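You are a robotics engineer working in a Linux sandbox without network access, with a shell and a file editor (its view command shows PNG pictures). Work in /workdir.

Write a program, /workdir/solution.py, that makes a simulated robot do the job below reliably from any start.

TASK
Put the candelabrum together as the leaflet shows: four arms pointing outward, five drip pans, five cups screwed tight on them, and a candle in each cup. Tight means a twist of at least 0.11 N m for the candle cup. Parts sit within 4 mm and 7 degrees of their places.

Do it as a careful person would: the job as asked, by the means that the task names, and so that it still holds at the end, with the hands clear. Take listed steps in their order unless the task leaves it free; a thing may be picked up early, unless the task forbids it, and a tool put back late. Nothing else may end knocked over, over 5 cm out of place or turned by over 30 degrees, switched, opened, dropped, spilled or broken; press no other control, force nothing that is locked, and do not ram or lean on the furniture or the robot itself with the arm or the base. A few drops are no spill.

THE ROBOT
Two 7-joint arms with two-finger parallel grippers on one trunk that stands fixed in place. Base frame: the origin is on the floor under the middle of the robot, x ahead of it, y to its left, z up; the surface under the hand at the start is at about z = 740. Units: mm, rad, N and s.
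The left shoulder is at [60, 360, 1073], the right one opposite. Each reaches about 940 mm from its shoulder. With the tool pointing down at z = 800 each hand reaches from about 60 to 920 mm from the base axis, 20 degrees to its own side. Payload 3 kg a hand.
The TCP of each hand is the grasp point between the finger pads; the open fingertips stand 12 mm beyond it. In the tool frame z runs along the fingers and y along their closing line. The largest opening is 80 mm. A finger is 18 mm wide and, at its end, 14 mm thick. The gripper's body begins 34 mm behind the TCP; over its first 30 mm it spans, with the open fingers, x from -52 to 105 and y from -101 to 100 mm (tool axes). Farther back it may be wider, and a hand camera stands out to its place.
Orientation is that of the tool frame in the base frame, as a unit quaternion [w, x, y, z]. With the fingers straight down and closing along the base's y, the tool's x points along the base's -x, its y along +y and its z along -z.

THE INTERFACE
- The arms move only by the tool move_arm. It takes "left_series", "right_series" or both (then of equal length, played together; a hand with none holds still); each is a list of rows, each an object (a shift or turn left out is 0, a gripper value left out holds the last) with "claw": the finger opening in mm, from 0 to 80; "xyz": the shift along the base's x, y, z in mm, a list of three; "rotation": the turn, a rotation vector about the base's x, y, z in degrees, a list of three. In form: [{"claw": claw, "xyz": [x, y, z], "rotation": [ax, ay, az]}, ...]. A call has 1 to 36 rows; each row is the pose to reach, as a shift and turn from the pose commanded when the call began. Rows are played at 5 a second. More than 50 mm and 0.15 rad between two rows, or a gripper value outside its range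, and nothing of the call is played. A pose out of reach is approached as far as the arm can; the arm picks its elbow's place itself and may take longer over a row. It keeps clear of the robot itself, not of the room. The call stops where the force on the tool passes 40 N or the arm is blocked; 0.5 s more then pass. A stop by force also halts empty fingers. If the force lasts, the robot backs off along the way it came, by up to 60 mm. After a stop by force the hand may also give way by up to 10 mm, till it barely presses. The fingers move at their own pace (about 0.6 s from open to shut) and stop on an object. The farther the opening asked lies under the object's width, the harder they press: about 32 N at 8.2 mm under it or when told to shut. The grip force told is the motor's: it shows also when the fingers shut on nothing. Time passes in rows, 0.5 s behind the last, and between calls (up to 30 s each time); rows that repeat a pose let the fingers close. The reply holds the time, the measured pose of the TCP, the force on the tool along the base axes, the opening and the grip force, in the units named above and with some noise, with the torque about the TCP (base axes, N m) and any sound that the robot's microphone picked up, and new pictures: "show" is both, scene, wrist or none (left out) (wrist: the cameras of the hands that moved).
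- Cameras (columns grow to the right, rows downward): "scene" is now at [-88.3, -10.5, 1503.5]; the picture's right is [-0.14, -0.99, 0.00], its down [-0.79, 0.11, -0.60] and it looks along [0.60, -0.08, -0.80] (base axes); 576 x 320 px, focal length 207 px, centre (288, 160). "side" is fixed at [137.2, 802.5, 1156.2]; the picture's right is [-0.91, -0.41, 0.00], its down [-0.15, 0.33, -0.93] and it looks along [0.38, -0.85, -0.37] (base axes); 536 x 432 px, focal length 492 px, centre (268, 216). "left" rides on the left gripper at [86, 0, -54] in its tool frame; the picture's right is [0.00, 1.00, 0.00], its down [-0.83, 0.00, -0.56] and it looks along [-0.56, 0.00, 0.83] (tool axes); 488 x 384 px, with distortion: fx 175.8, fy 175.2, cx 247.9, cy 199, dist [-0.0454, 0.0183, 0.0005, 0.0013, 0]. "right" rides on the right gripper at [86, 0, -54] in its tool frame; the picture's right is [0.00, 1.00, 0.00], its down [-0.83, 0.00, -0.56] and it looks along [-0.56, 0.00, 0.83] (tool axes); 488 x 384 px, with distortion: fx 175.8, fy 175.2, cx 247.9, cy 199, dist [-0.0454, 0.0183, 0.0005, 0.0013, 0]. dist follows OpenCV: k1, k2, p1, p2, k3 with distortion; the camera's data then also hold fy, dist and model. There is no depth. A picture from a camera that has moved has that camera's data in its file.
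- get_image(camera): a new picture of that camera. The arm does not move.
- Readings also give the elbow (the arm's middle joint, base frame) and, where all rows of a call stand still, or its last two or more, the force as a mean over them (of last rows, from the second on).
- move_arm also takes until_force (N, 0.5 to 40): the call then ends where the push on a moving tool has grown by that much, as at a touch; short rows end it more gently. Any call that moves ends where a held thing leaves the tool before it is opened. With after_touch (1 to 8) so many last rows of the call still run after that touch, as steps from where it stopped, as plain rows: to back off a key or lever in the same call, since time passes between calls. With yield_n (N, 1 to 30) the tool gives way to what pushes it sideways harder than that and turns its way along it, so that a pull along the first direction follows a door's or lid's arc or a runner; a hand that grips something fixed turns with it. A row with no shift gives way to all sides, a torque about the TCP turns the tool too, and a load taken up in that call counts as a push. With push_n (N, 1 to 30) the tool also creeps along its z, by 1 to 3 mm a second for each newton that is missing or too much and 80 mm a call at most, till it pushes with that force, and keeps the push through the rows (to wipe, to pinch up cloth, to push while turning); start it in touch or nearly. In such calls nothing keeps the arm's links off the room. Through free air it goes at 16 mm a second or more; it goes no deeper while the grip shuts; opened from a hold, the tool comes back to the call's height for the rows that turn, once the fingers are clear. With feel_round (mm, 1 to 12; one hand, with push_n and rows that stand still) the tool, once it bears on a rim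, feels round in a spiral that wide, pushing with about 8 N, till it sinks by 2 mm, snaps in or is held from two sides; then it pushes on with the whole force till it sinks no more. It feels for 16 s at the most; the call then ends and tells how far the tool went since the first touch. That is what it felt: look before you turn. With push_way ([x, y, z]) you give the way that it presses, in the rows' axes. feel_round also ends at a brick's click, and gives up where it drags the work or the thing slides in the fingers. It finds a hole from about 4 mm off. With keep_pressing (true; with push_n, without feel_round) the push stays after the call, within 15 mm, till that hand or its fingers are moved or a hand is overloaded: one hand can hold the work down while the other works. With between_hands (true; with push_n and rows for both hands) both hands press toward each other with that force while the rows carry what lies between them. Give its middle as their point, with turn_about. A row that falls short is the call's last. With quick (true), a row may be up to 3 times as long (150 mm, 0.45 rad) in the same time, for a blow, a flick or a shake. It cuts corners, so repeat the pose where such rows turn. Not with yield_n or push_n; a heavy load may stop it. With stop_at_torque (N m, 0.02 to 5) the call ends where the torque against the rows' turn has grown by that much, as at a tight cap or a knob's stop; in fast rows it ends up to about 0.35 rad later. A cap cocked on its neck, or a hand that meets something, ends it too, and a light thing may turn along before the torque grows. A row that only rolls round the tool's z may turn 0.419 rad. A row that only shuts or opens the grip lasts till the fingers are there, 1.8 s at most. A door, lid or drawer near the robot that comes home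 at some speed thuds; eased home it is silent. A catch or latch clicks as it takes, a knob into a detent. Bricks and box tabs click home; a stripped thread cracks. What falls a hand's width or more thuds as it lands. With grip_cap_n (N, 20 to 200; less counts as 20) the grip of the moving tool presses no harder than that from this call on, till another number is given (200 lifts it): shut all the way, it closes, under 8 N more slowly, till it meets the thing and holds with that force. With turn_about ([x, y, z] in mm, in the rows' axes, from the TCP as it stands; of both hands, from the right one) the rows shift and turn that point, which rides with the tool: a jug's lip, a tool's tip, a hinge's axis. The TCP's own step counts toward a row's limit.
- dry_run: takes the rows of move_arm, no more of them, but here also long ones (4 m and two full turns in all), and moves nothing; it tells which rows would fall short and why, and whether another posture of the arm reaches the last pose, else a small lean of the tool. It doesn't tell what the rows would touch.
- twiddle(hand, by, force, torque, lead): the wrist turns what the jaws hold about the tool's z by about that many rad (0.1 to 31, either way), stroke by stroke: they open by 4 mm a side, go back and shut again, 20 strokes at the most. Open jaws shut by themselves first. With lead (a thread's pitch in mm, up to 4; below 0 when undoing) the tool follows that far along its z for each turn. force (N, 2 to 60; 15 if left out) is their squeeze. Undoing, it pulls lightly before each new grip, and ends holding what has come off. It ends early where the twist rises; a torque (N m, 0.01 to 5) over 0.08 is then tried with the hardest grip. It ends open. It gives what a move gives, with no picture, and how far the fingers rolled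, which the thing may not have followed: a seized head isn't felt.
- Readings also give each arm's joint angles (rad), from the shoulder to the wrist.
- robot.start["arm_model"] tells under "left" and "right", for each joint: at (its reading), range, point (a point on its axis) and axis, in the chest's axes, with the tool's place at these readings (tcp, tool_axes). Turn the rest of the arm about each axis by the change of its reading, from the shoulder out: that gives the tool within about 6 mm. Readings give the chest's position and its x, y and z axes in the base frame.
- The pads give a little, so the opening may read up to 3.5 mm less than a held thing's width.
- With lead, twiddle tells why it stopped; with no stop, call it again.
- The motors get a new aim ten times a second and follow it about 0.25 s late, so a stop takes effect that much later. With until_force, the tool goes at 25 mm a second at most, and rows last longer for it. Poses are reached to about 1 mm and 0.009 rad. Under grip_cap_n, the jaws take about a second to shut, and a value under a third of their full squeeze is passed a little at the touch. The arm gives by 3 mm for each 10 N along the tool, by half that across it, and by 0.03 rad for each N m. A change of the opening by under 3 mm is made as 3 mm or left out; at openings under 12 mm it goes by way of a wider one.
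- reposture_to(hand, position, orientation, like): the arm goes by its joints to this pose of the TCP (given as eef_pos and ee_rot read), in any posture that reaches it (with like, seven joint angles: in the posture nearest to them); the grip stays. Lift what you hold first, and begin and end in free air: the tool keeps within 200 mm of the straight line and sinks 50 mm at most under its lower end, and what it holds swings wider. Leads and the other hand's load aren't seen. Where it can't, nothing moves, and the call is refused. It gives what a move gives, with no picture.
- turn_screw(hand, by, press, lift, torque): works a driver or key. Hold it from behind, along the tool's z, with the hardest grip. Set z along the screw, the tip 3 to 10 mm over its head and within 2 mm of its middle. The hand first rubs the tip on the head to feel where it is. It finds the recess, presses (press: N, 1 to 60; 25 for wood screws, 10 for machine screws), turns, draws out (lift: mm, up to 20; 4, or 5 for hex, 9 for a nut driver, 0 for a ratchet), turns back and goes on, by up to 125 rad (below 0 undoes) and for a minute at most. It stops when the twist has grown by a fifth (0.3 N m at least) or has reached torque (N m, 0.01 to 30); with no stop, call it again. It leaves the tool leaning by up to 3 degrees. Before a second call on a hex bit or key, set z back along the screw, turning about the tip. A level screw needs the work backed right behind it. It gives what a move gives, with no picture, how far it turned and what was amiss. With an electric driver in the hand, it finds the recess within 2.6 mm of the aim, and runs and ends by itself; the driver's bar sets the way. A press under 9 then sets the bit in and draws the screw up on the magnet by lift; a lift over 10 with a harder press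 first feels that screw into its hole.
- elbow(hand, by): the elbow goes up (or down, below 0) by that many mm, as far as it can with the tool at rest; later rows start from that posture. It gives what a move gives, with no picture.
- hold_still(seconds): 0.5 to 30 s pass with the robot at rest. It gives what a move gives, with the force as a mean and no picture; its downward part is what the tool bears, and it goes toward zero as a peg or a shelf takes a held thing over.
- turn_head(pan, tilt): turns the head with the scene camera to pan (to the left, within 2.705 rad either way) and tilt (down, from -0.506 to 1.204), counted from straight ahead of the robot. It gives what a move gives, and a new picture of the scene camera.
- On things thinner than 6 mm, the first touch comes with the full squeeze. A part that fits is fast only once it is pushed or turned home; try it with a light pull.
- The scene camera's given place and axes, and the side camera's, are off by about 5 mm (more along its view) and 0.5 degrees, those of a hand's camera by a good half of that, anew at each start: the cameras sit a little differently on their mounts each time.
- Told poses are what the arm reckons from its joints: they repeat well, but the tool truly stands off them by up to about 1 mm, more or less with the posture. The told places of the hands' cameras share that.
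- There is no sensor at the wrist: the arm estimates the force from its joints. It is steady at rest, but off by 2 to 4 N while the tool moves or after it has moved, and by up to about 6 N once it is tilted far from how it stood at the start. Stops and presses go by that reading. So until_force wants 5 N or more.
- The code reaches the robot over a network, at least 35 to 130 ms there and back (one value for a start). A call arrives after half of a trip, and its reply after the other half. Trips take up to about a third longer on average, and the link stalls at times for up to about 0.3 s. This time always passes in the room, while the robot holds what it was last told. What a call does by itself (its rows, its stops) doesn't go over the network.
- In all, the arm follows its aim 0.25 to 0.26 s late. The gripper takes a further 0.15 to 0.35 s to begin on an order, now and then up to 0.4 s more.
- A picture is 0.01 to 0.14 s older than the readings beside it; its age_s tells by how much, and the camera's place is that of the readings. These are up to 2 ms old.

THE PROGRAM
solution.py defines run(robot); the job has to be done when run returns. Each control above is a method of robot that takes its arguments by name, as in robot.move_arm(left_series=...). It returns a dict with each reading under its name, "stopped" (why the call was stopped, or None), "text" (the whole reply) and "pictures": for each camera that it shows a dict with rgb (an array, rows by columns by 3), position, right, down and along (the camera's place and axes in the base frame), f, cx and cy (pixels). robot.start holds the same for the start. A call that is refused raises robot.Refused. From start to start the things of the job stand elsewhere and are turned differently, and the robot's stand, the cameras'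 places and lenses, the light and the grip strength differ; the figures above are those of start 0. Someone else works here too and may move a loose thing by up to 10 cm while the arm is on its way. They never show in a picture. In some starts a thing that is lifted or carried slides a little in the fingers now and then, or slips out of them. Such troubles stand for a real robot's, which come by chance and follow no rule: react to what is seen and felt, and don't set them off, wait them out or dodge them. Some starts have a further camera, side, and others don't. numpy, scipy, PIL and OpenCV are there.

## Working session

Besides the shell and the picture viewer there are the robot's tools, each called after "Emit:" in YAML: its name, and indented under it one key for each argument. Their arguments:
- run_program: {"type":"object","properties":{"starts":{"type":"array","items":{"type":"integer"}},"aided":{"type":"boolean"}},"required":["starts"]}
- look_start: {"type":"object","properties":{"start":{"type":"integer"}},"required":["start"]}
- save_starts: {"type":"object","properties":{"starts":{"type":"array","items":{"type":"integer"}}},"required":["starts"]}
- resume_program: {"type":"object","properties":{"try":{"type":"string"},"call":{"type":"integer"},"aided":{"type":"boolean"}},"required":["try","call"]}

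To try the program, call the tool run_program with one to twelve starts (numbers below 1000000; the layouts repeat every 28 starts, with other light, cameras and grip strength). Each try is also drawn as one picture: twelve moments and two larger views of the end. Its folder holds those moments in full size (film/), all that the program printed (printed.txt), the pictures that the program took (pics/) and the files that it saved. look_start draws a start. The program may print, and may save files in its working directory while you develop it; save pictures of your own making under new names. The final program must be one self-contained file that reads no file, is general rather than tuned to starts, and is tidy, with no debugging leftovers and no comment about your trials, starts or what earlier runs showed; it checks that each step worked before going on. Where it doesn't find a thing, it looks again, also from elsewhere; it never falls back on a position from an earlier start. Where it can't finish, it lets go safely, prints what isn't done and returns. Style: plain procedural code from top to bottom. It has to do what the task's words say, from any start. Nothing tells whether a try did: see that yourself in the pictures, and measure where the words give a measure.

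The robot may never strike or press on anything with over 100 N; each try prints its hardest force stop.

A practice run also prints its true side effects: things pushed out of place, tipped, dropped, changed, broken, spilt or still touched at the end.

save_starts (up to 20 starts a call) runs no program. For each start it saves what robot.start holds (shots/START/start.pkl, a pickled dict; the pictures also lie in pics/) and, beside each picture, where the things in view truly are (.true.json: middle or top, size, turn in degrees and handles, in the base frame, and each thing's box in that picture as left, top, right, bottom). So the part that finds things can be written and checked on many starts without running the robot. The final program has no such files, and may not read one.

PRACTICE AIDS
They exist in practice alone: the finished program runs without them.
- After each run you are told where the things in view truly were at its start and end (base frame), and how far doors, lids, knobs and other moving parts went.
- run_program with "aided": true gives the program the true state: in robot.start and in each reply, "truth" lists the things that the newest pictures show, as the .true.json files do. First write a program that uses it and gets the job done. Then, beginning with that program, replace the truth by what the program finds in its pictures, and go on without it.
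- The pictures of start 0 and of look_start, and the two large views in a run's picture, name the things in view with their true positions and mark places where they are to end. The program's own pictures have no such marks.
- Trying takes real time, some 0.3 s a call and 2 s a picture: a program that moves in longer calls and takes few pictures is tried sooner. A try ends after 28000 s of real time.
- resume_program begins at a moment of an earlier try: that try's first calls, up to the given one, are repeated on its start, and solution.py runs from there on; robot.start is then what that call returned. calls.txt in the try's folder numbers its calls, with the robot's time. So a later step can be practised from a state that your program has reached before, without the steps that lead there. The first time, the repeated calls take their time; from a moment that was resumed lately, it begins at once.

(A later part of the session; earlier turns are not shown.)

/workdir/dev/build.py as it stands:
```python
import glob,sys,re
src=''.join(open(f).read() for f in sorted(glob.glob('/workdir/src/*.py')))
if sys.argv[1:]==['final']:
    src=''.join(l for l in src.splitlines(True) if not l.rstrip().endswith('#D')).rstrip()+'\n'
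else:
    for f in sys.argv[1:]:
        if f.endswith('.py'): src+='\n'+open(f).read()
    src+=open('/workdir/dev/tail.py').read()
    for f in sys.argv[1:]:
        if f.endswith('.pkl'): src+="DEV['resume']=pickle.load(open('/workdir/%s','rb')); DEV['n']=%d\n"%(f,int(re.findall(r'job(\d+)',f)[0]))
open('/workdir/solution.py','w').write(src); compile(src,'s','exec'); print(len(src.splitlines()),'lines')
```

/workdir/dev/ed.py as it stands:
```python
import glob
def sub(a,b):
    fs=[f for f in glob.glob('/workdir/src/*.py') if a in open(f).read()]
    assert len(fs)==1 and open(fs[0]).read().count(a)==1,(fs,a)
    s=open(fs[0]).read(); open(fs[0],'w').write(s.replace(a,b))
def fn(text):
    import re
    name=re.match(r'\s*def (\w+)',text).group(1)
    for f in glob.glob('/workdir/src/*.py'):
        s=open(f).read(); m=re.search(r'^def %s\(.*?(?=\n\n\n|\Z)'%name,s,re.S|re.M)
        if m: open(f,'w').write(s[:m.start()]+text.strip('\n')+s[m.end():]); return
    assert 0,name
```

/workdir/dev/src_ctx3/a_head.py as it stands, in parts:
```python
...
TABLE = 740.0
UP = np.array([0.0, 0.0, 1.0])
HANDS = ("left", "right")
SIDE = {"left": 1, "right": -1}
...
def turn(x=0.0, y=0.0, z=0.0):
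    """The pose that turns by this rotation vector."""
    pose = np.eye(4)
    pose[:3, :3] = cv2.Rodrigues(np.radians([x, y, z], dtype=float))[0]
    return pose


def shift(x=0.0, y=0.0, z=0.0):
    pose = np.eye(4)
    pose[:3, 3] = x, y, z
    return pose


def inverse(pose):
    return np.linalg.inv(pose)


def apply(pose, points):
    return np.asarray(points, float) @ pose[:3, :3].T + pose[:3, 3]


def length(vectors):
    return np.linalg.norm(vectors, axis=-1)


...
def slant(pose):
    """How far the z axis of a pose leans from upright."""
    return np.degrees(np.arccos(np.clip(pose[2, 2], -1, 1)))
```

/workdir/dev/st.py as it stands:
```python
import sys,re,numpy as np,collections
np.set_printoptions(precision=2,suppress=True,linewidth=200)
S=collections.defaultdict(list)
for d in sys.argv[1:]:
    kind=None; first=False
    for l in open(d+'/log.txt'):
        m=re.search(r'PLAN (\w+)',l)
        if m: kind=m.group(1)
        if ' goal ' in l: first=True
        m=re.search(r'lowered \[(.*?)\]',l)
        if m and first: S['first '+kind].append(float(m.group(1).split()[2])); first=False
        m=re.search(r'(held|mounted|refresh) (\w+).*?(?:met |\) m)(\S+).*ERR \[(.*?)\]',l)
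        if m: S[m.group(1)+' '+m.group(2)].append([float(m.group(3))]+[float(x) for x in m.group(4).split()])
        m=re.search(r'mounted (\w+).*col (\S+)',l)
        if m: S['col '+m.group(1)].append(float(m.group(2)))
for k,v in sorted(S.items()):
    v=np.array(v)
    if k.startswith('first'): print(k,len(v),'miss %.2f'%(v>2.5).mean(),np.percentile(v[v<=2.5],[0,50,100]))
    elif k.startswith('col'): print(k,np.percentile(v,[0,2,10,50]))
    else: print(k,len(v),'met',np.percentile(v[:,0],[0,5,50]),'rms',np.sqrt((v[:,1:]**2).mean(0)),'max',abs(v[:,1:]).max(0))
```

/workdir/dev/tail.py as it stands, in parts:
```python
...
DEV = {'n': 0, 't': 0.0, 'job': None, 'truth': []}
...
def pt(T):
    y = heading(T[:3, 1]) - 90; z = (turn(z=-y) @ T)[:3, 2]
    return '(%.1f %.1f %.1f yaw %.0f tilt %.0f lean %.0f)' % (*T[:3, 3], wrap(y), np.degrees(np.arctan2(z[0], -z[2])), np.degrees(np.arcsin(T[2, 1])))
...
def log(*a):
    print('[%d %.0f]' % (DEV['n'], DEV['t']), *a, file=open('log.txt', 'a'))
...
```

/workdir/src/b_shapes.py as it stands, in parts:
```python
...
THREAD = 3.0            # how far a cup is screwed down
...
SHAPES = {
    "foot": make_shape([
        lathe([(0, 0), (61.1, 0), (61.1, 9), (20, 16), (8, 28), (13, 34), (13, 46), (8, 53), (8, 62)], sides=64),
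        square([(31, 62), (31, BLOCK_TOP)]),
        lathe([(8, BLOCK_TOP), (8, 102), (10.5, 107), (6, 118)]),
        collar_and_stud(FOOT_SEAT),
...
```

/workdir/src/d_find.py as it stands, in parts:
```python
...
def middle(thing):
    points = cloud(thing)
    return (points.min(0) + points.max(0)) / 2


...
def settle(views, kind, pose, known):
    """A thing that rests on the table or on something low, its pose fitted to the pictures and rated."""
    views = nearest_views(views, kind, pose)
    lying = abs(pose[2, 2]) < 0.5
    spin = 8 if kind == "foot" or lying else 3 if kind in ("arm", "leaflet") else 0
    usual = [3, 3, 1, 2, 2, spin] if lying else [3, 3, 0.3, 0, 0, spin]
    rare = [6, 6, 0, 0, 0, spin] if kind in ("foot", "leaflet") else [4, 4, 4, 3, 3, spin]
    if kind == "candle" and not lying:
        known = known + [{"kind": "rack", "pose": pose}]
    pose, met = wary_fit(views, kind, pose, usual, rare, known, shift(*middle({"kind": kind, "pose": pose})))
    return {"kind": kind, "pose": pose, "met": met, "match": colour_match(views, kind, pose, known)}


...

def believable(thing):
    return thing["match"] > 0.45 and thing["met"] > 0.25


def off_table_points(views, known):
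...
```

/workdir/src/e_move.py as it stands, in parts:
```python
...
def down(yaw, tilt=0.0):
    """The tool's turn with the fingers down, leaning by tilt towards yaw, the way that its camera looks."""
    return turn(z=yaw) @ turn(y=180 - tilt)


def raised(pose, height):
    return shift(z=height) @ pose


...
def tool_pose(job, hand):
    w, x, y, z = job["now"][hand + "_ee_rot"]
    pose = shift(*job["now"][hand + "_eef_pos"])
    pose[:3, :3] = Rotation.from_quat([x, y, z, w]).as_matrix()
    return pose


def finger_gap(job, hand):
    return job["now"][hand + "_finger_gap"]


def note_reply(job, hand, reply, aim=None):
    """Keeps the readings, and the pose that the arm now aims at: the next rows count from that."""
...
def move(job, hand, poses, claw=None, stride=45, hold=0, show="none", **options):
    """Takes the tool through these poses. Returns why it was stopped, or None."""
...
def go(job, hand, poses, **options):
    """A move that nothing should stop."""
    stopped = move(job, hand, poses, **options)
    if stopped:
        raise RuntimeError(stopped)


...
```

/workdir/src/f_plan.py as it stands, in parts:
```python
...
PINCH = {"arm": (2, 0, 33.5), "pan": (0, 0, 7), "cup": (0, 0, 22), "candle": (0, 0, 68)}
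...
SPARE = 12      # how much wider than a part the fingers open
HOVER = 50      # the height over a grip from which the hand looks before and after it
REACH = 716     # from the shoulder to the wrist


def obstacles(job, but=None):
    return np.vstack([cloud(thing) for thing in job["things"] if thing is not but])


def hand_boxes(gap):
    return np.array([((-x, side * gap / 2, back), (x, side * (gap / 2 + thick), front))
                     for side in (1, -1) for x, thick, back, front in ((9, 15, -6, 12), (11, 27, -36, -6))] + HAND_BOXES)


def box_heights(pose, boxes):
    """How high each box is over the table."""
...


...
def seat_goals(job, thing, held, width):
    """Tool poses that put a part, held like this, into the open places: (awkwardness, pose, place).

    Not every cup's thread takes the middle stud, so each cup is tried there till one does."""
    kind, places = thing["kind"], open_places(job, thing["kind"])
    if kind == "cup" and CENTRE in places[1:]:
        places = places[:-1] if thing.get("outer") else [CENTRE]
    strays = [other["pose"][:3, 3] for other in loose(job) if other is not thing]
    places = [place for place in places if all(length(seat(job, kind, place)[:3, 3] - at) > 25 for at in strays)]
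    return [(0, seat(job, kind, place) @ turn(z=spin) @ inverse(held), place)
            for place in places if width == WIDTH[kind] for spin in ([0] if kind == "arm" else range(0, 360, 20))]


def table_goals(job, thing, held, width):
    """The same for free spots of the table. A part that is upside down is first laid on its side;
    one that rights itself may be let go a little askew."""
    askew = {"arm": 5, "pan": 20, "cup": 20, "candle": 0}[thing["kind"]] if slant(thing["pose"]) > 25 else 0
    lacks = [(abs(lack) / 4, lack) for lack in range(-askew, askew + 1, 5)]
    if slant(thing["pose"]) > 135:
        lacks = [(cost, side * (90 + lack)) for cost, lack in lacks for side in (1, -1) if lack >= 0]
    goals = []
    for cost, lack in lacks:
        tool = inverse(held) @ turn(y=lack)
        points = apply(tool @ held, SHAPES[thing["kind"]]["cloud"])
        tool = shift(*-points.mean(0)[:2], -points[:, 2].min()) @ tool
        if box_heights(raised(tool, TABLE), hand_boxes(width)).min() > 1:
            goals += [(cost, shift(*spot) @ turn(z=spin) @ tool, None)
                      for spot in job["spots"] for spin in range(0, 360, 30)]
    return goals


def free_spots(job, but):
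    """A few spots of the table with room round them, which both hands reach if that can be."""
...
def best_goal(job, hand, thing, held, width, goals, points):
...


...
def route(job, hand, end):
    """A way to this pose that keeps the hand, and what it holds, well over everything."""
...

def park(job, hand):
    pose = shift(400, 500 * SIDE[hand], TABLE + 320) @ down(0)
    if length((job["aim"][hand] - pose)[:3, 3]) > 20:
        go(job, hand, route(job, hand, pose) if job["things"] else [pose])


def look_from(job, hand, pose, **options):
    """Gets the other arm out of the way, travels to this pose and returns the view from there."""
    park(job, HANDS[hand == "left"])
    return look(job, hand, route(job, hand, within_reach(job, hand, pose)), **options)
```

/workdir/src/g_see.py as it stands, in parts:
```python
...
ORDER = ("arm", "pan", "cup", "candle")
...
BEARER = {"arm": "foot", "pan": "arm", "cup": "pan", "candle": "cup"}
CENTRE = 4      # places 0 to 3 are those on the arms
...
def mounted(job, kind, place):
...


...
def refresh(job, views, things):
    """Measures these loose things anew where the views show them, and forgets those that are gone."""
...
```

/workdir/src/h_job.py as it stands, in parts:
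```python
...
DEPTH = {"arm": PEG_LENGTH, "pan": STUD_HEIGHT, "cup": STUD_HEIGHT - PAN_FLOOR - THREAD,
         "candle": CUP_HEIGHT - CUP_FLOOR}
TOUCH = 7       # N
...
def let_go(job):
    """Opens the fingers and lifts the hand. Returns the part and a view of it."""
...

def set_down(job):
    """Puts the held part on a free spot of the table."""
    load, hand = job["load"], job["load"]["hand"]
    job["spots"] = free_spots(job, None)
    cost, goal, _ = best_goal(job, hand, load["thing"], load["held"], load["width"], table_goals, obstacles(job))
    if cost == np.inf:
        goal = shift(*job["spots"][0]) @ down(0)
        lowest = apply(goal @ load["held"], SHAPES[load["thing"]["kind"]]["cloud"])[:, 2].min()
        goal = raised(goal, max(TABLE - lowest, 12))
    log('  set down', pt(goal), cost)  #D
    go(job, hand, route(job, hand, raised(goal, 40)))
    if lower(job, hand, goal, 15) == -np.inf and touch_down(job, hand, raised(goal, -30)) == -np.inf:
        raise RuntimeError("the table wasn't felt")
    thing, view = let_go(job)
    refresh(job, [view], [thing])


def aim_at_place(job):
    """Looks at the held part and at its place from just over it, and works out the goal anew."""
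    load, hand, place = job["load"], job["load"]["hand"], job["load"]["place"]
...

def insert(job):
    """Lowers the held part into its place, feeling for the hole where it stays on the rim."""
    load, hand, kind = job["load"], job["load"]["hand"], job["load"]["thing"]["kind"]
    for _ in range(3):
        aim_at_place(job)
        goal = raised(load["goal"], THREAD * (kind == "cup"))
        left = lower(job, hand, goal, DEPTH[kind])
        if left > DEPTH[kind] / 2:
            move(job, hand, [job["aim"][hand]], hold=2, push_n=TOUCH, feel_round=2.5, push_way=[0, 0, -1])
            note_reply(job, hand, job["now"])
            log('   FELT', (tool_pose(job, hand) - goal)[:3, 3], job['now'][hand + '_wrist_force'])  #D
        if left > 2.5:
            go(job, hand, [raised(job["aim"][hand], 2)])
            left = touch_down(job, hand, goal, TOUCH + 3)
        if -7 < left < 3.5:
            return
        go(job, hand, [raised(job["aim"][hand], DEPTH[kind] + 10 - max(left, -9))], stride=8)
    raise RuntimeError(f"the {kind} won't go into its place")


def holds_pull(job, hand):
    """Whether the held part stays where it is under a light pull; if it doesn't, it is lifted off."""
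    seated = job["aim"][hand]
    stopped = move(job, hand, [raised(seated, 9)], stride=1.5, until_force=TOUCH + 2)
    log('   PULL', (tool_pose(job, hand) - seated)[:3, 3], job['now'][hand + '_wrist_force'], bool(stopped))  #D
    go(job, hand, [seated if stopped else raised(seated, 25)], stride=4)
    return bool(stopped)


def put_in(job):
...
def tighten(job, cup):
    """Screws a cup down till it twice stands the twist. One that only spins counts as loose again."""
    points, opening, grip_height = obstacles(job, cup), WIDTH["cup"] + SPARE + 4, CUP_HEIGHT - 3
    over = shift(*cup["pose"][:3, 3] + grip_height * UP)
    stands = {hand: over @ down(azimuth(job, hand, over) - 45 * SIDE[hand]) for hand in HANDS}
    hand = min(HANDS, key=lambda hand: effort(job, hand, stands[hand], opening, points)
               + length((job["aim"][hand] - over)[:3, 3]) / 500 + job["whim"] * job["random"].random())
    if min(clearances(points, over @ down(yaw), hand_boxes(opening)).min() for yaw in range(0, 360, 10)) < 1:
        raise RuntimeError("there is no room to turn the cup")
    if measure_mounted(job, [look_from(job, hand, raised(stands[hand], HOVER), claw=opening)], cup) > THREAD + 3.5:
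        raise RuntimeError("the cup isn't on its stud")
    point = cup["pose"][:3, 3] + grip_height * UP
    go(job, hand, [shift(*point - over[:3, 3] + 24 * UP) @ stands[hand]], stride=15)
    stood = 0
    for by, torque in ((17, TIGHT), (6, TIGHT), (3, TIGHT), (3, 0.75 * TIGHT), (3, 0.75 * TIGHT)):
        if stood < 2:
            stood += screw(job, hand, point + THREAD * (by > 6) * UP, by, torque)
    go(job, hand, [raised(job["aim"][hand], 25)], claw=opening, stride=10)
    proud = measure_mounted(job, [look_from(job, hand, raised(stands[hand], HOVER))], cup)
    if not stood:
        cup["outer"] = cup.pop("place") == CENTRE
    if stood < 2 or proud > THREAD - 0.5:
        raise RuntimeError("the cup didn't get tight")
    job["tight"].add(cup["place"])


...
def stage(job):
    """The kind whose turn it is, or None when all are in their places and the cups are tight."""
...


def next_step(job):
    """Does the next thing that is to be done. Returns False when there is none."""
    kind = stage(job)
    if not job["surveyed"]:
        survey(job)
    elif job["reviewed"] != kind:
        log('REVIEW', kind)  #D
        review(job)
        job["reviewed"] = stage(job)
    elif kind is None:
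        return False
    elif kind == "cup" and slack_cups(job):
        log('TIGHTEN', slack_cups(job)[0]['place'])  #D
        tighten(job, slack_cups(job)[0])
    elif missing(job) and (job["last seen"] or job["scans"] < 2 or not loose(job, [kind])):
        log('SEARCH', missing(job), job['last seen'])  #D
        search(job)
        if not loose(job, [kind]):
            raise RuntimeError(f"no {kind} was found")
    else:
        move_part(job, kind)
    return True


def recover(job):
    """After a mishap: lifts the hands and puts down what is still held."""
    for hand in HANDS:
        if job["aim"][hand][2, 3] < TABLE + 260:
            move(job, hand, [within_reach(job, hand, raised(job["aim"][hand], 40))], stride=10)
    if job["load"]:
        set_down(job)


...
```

```bash
cd /workdir/dev && sed -i 's/(?:met |\\) m)(\\S+)/(?:met |\\) m)(-?\\d\\S+)/' st.py && cat > e3.py <<'EOF'
from ed import *
sub('''    usual = [3, 3, 1, 2, 2, spin] if lying else [3, 3, 0.3, 0, 0, spin]
    rare = [6, 6, 0, 0, 0, spin] if kind in ("foot", "leaflet") else [4, 4, 4, 3, 3, spin]
''','''    usual, rare = [3, 3, 1, 2, 2, spin] if lying else [3, 3, 0.3, 0, 0, spin], [4, 4, 4, 3, 3, spin]
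    if kind in ("foot", "leaflet"):
        usual, rare = [3, 3, 0, 0, 0, spin], [6, 6, 0, 0, 0, spin]
''')
fn('''
def believable(thing):
    return thing["match"] > 0.45 and thing["met"] > 0.25 or thing["match"] > 0.15 and thing["met"] > 0.65
''')
sub('import re\n','import re\nfrom contextlib import suppress\n')
sub('REACH = 716     # from the shoulder to the wrist\n','REACH = 716     # from the shoulder to the wrist\nPARKED = [-0.39, -0.55, 0.0, 2.64, 0.0, 1.06, -0.39]    # joint angles, with the elbow up\n')
sub('def park(job, hand):','''def elbow_astray(job, hand):
    return abs(job["now"][hand + "_joint angles"][2]) > 0.6


def park(job, hand):''')
fn('''
def park(job, hand):
    """Takes a hand out of the way, and its elbow too."""
    pose = shift(400, 500 * SIDE[hand], TABLE + 320) @ down(0)
    if length((job["aim"][hand] - pose)[:3, 3]) > 20:
        go(job, hand, route(job, hand, pose) if job["things"] else [pose])
    if elbow_astray(job, hand):
        with suppress(job["robot"].Refused):
            note_reply(job, hand, job["robot"].reposture_to(hand=hand, position=pose[:3, 3].tolist(),
                                                            orientation=[0, 0, 1, 0], like=PARKED))
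        log('   repostured', hand, job['now'][hand + '_joint angles'], pt(job['aim'][hand]))  #D
''')
sub('''    kind = stage(job)
    if not job["surveyed"]:''','''    for hand in HANDS:
        if elbow_astray(job, hand):
            park(job, hand)
    kind = stage(job)
    if not job["surveyed"]:''')
sub('''    Not every cup's thread takes the middle stud, so each cup is tried there till one does."""''','''    A cup's thread takes either the arms' studs or the middle one; it is tried on an arm first."""''')
sub('places = places[:-1] if thing.get("outer") else [CENTRE]','places = [CENTRE] if thing.get("for middle") else places[:-1]')
sub('cup["outer"] = cup.pop("place") == CENTRE','cup["for middle"] = cup.pop("place") != CENTRE')
fn('''
def table_goals(job, thing, held, width):
    """The same for free spots of the table. A part that rights itself may be let go a little askew;
    one that is upside down is only lifted, for the other hand to take it."""
    if upside_down(held):
        return [(0, raised(thing["pose"] @ inverse(held), HOVER), None)]
    askew = {"arm": 5, "pan": 20, "cup": 20, "candle": 0}[thing["kind"]] if slant(held) < 155 else 0
    goals = []
    for lack in range(-askew, askew + 1, 5):
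        tool = inverse(held) @ turn(y=lack)
        points = apply(tool @ held, SHAPES[thing["kind"]]["cloud"])
        tool = shift(*-points.mean(0)[:2], -points[:, 2].min()) @ tool
        if box_heights(raised(tool, TABLE), hand_boxes(width)).min() > 1:
            goals += [(abs(lack) / 4, shift(*spot) @ turn(z=spin) @ tool, None)
                      for spot in job["spots"] for spin in range(0, 360, 30)]
    return goals
''')
sub('def table_goals(','''def upside_down(held):
    return held[2, 2] > 0.8


def table_goals(''')
fn('''
def touch_down(job, hand, goal, past=9, force=TOUCH):
    """Sinks till the held part touches, or till it is so far past the goal. Returns how far it is over the goal."""
    here = job["aim"][hand]
    stopped = move(job, hand, [raised(here, goal[2, 3] - here[2, 3] - past)], stride=2, until_force=force)
    log('   lowered', (tool_pose(job, hand) - goal)[:3, 3], job['now'][hand + '_wrist_force'], bool(stopped))  #D
    return tool_pose(job, hand)[2, 3] - goal[2, 3]
''')
fn('''
def lower(job, hand, goal, depth, past=9):
    """Brings the held part just over its goal, makes up for what the arm is off there, and touches down."""
    go(job, hand, [raised(goal, depth + 14), raised(goal, depth + 6)], stride=15)
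    note_reply(job, hand, job["now"])
    go(job, hand, [raised(goal, depth + 3)], stride=2)
    return touch_down(job, hand, goal, past)
''')
sub('def set_down(job):','''def hand_over(job):
    """Turns the held part over: the other hand takes it from the far side, with both hands level."""
    load, giver = job["load"], job["load"]["hand"]
    taker, opening, foot_y = HANDS[giver == "left"], load["width"] + SPARE, job["foot"]["pose"][1, 3]
    meeting = shift(500, foot_y - np.copysign(220, foot_y), TABLE + 320)
    level = {hand: meeting @ down(-90 * SIDE[hand], 90) @ turn(z=45) for hand in HANDS}
    apart = {hand: shift(y=170 * SIDE[hand]) @ meeting @ down(-45 * SIDE[hand]) for hand in HANDS}
    axis = load["held"][:3, 2] * np.sign(load["held"][2, 2])
    offer = level[giver] @ turn(*np.degrees(np.arcsin(np.cross(axis, UP))))
    park(job, taker)
    go(job, giver, route(job, giver, apart[giver]) + [offer @ shift(z=-100), offer])
    grip = shift(*apply(offer @ load["held"], PINCH[load["thing"]["kind"]]) - meeting[:3, 3]) @ level[taker] @ shift(z=-4)
    try:
        go(job, taker, [apart[taker], grip @ shift(z=-140), grip @ shift(z=-45)], claw=opening)
        go(job, taker, [grip], stride=5, until_force=2 * TOUCH)
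        go(job, taker, [grip], claw=0, hold=2)
        log('   handover', finger_gap(job, taker), job['now'][taker + '_wrist_force'], job['now']['left_joint angles'], job['now']['right_joint angles'])  #D
        if abs(finger_gap(job, taker) - load["width"]) > 4.5:
            go(job, taker, [grip], claw=opening, hold=2)
            raise RuntimeError("the other hand didn't get hold of the part")
        load.update(hand=taker, held=inverse(grip) @ offer @ load["held"])
        go(job, giver, [offer], claw=opening, hold=2)
    finally:
        for hand in (giver, taker):
            move(job, hand, [level[hand] @ shift(z=-140), apart[hand]])
    park(job, giver)


def set_down(job):''')
fn('''
def set_down(job):
    """Puts the held part on a free spot of the table, the right way up if that can be."""
    if upside_down(job["load"]["held"]):
        hand_over(job)
    load, hand = job["load"], job["load"]["hand"]
    job["spots"] = free_spots(job, None)
    cost, goal, _ = best_goal(job, hand, load["thing"], load["held"], load["width"], table_goals, obstacles(job))
    if cost == np.inf:
        goal = shift(*job["spots"][0]) @ down(0)
        lowest = apply(goal @ load["held"], SHAPES[load["thing"]["kind"]]["cloud"])[:, 2].min()
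        goal = raised(goal, max(TABLE - lowest, 12))
    log('  set down', pt(goal), cost)  #D
    go(job, hand, route(job, hand, raised(goal, 40)))
    if lower(job, hand, goal, 15, past=30) < -28:
        raise RuntimeError("the table wasn't felt")
    thing, view = let_go(job)
    refresh(job, [view], [thing])
''')
fn('''
def insert(job):
    """Lowers the held part into its place. Where it stays on the rim, it is tried a little to each side,
    and then the hand feels round for the hole. Returns how far over its goal it came to rest."""
    load, hand, kind = job["load"], job["load"]["hand"], job["load"]["thing"]["kind"]
    # A cup that doesn't meet its thread mustn't be pressed into the pan, where it would jam.
    past = THREAD - 0.3 if kind == "cup" else 9
    for _ in range(3):
        aim_at_place(job)
        goal = raised(load["goal"], THREAD * (kind == "cup"))
        left = lower(job, hand, goal, DEPTH[kind], past)
        for n in range(10):
            if left > DEPTH[kind] / 2:
                beside = shift(*apply(turn(z=137.5 * n), (0.5 * np.sqrt(n + 2), 0, left + 2))) @ goal
                go(job, hand, [raised(job["aim"][hand], 2.5), beside])
                left = touch_down(job, hand, goal, past)
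        if left > DEPTH[kind] / 2:
            move(job, hand, [job["aim"][hand]], hold=2, push_n=TOUCH - 2, feel_round=4, push_way=[0, 0, -1])
            note_reply(job, hand, job["now"])
            log('   FELT', (tool_pose(job, hand) - goal)[:3, 3], job['now'][hand + '_wrist_force'])  #D
        if left > 2.5:
            go(job, hand, [raised(job["aim"][hand], 3)])
            note_reply(job, hand, job["now"])
            left = touch_down(job, hand, goal, past, TOUCH + 3)
        if -7 < left < 3.5:
            return left
        go(job, hand, [raised(job["aim"][hand], DEPTH[kind] + 10 - left)], stride=8)
    raise RuntimeError(f"the {kind} won't go into its place")
''')
sub('def holds_pull(','def find_thread(')
fn('''
def find_thread(job):
    """Sets the held cup on a stud. One that sinks past the start of the thread doesn't take that stud,
    and is tried on the other kind; if it sinks there too, it goes back and screwing will tell."""
    load, hand, cup = job["load"], job["load"]["hand"], job["load"]["thing"]
    undecided = "for middle" not in cup and CENTRE in open_places(job, "cup")[1:]
    left = insert(job)
    for for_middle in (True, False):
        if undecided and left < -0.6 * THREAD:
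            log('   OTHER STUD', left)  #D
            cup["for middle"] = for_middle
            go(job, hand, [raised(job["aim"][hand], 25)], stride=4)
            cost, goal, place = best_goal(job, hand, cup, load["held"], load["width"], seat_goals, obstacles(job))
            if cost == np.inf:
                raise RuntimeError("the cup's stud can't be reached with this grip")
            load.update(goal=goal, place=place)
            left = insert(job)
''')
sub('''    insert(job)
    if (kind, load["place"]) == ("cup", CENTRE) and not holds_pull(job, hand):
        thing["outer"] = True
        cost, goal, place = best_goal(job, hand, thing, load["held"], load["width"], seat_goals, obstacles(job))
        if cost == np.inf or place == CENTRE:
            raise RuntimeError("the cup's thread doesn't take the middle stud")
        load.update(goal=goal, place=place)
        insert(job)
''','''    (find_thread if kind == "cup" else insert)(job)
''')
EOF
python3 e3.py && cat > x_fall.py <<'EOF'
FALL = {}   # start -> list of kinds to tumble
import glob as _g
def start_no(robot):
    for k in range(28):
        s = pickle.load(open('/workdir/shots/%d/start.pkl' % k, 'rb'))
        if np.allclose(s['left_eef_pos'], robot.start['left_eef_pos'], atol=0.5) and np.allclose(s['right_eef_pos'], robot.start['right_eef_pos'], atol=0.5): return k
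def mode(job):
    if 'mode' not in DEV: DEV['mode'] = FALL.get(start_no(job['robot'])); DEV['count'] = {}; log('MODE', DEV['mode'])
    return DEV['mode']
_open_places, _hemmed_in, _loose, _pick_up, _tighten = open_places, hemmed_in, loose, pick_up, tighten
def open_places(job, kind):
    P = _open_places(job, kind)
    if not mode(job): return P
    if kind == 'arm': return P if len(P) > 2 else []
    return [p for p in range(4) if not mounted(job, kind, p) and mounted(job, BEARER[kind], p)]
def hemmed_in(job, thing): return False if mode(job) else _hemmed_in(job, thing)
def loose(job, kinds=ORDER):
    L = _loose(job, kinds)
    if not mode(job): return L
    c = next(t for t in job['robot'].start['truth'] if t['name'].endswith('cup'))['centre']
    L = [t for t in L if length(middle(t) - c) > 15]
    bad = [t for t in L if slant(t['pose']) > 25]
    return bad if bad and len(kinds) == 1 else L
def pick_up(job, plan):
    _pick_up(job, plan)
    kind, hand = plan['thing']['kind'], plan['hand']
    if not mode(job) or plan['place'] is None or slant(plan['thing']['pose']) > 25: return
    n = sum(t['kind'] == kind and 'place' in t for t in job['things'])
    if DEV['count'].get(kind, 0) > n: return
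    DEV['count'][kind] = n + 1
    job['spots'] = free_spots(job, None)
    if kind == 'pan' or (kind == 'cup' and n == 1):
        hand_over(job); hand = job['load']['hand']; pose = down(-30 * SIDE[hand])
    else:
        pose = down(-30 * SIDE[hand] + job['random'].uniform(-60, 60), 0 if kind == 'arm' else -55 if kind == 'cup' else -30) @ turn(x=(35 if n else -35) * (kind == 'arm'))
    pose = shift(*job['spots'][0]) @ pose
    low = min(apply(pose @ job['load']['held'], SHAPES[kind]['cloud'])[:, 2].min() - TABLE, box_heights(pose, hand_boxes(60))[4:].min() - 45)
    pose = raised(pose, 8 - low)
    go(job, hand, route(job, hand, pose))
    job['load'] = None
    go(job, hand, [pose], claw=80, hold=5)
    job['last seen'].append(pose[:3, 3])
    raise RuntimeError('TUMBLED ' + kind)
def tighten(job, cup):
    _tighten(job, cup)
    if not mode(job) or 'tq' in DEV: return
    DEV['tq'] = 1
    hand = min(HANDS, key=lambda h: length((job['aim'][h] - cup['pose'])[:3, 3]))
    grip = shift(*cup['pose'][:3, 3] + 27 * UP - job['aim'][hand][:3, 3]) @ job['aim'][hand]
    go(job, hand, [grip], stride=10); go(job, hand, [grip], claw=0, hold=5)
    out = []
    for a in [0, 0.3, 0.6, 1, 1.5, 2, 3, 4, 6, 8, 11, 15, 20, 30]:
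        go(job, hand, [grip @ turn(z=-a)], hold=3); out.append((a, job['now'][hand + '_wrist_torque'][2]))
    for a in [20, 15, 11, 8, 6, 4, 2, 0, -2, -4]:
        go(job, hand, [grip @ turn(z=-a)], hold=3); out.append((a, job['now'][hand + '_wrist_torque'][2]))
    log('TORQUE', out)
    go(job, hand, [job['aim'][hand]], claw=45, hold=3); go(job, hand, [raised(grip, 50)], stride=10)
EOF
echo "FALL.update({k: 1 for k in (20, 21, 22)})" > x_sel.py; cd .. && python3 dev/st.py runs/016_start1 runs/016_start3; python3 dev/build.py dev/x_fall.py dev/x_sel.py
```

```text
col arm [0.17 0.93 0.95 0.98]
col candle [0.09 0.12 0.2  0.85]
col cup [0.02 0.95 0.96 0.99]
col foot [0.98 0.98 0.99 0.99]
col pan [0.74 0.76 0.81 0.92]
first arm 8 miss 0.00 [0.39 0.57 0.91]
first candle 5 miss 0.00 [0.38 0.81 1.04]
first cup 30 miss 0.17 [-2.83  0.88  1.8 ]
first pan 10 miss 0.00 [-0.85  0.2   0.8 ]
held arm 18 met [0.63 0.63 0.67] rms [0.37 0.43 1.18] max [0.9 0.8 2.1]
held candle 10 met [0.8  0.82 0.87] rms [0.32 0.71 0.83] max [0.6 1.4 1.3]
held cup 42 met [0.67 0.7  0.75] rms [0.54 0.62 0.5 ] max [1.1 1.2 1. ]
held pan 23 met [0.52 0.56 0.64] rms [0.65 0.79 0.71] max [1.8 1.7 1.1]
mounted arm 115 met [0.59 0.63 0.69] rms [0.69 0.44 0.57] max [1.6 1.4 2. ]
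mounted candle 10 met [0.7  0.71 0.84] rms [0.67 0.92 0.69] max [1.5 1.6 1.2]
mounted cup 33 met [0.7  0.71 0.77] rms [0.62 0.35 0.65] max [1.2 0.6 1.5]
mounted pan 150 met [0.63 0.68 0.73] rms [0.37 0.47 0.47] max [0.9 1.4 1.5]
refresh arm 16 met [0.61 0.62 0.65] rms [0.67 0.57 1.15] max [1.4 1.3 1.8]
refresh candle 23 met [0.68 0.71 0.84] rms [0.5  0.77 1.31] max [1.2 1.6 5.2]
refresh cup 49 met [0.65 0.7  0.8 ] rms [0.69 0.56 0.62] max [1.5 1.7 1.4]
refresh pan 26 met [0.62 0.64 0.77] rms [0.66 0.79 0.75] max [1.5 1.8 1.5]
1553 lines
```

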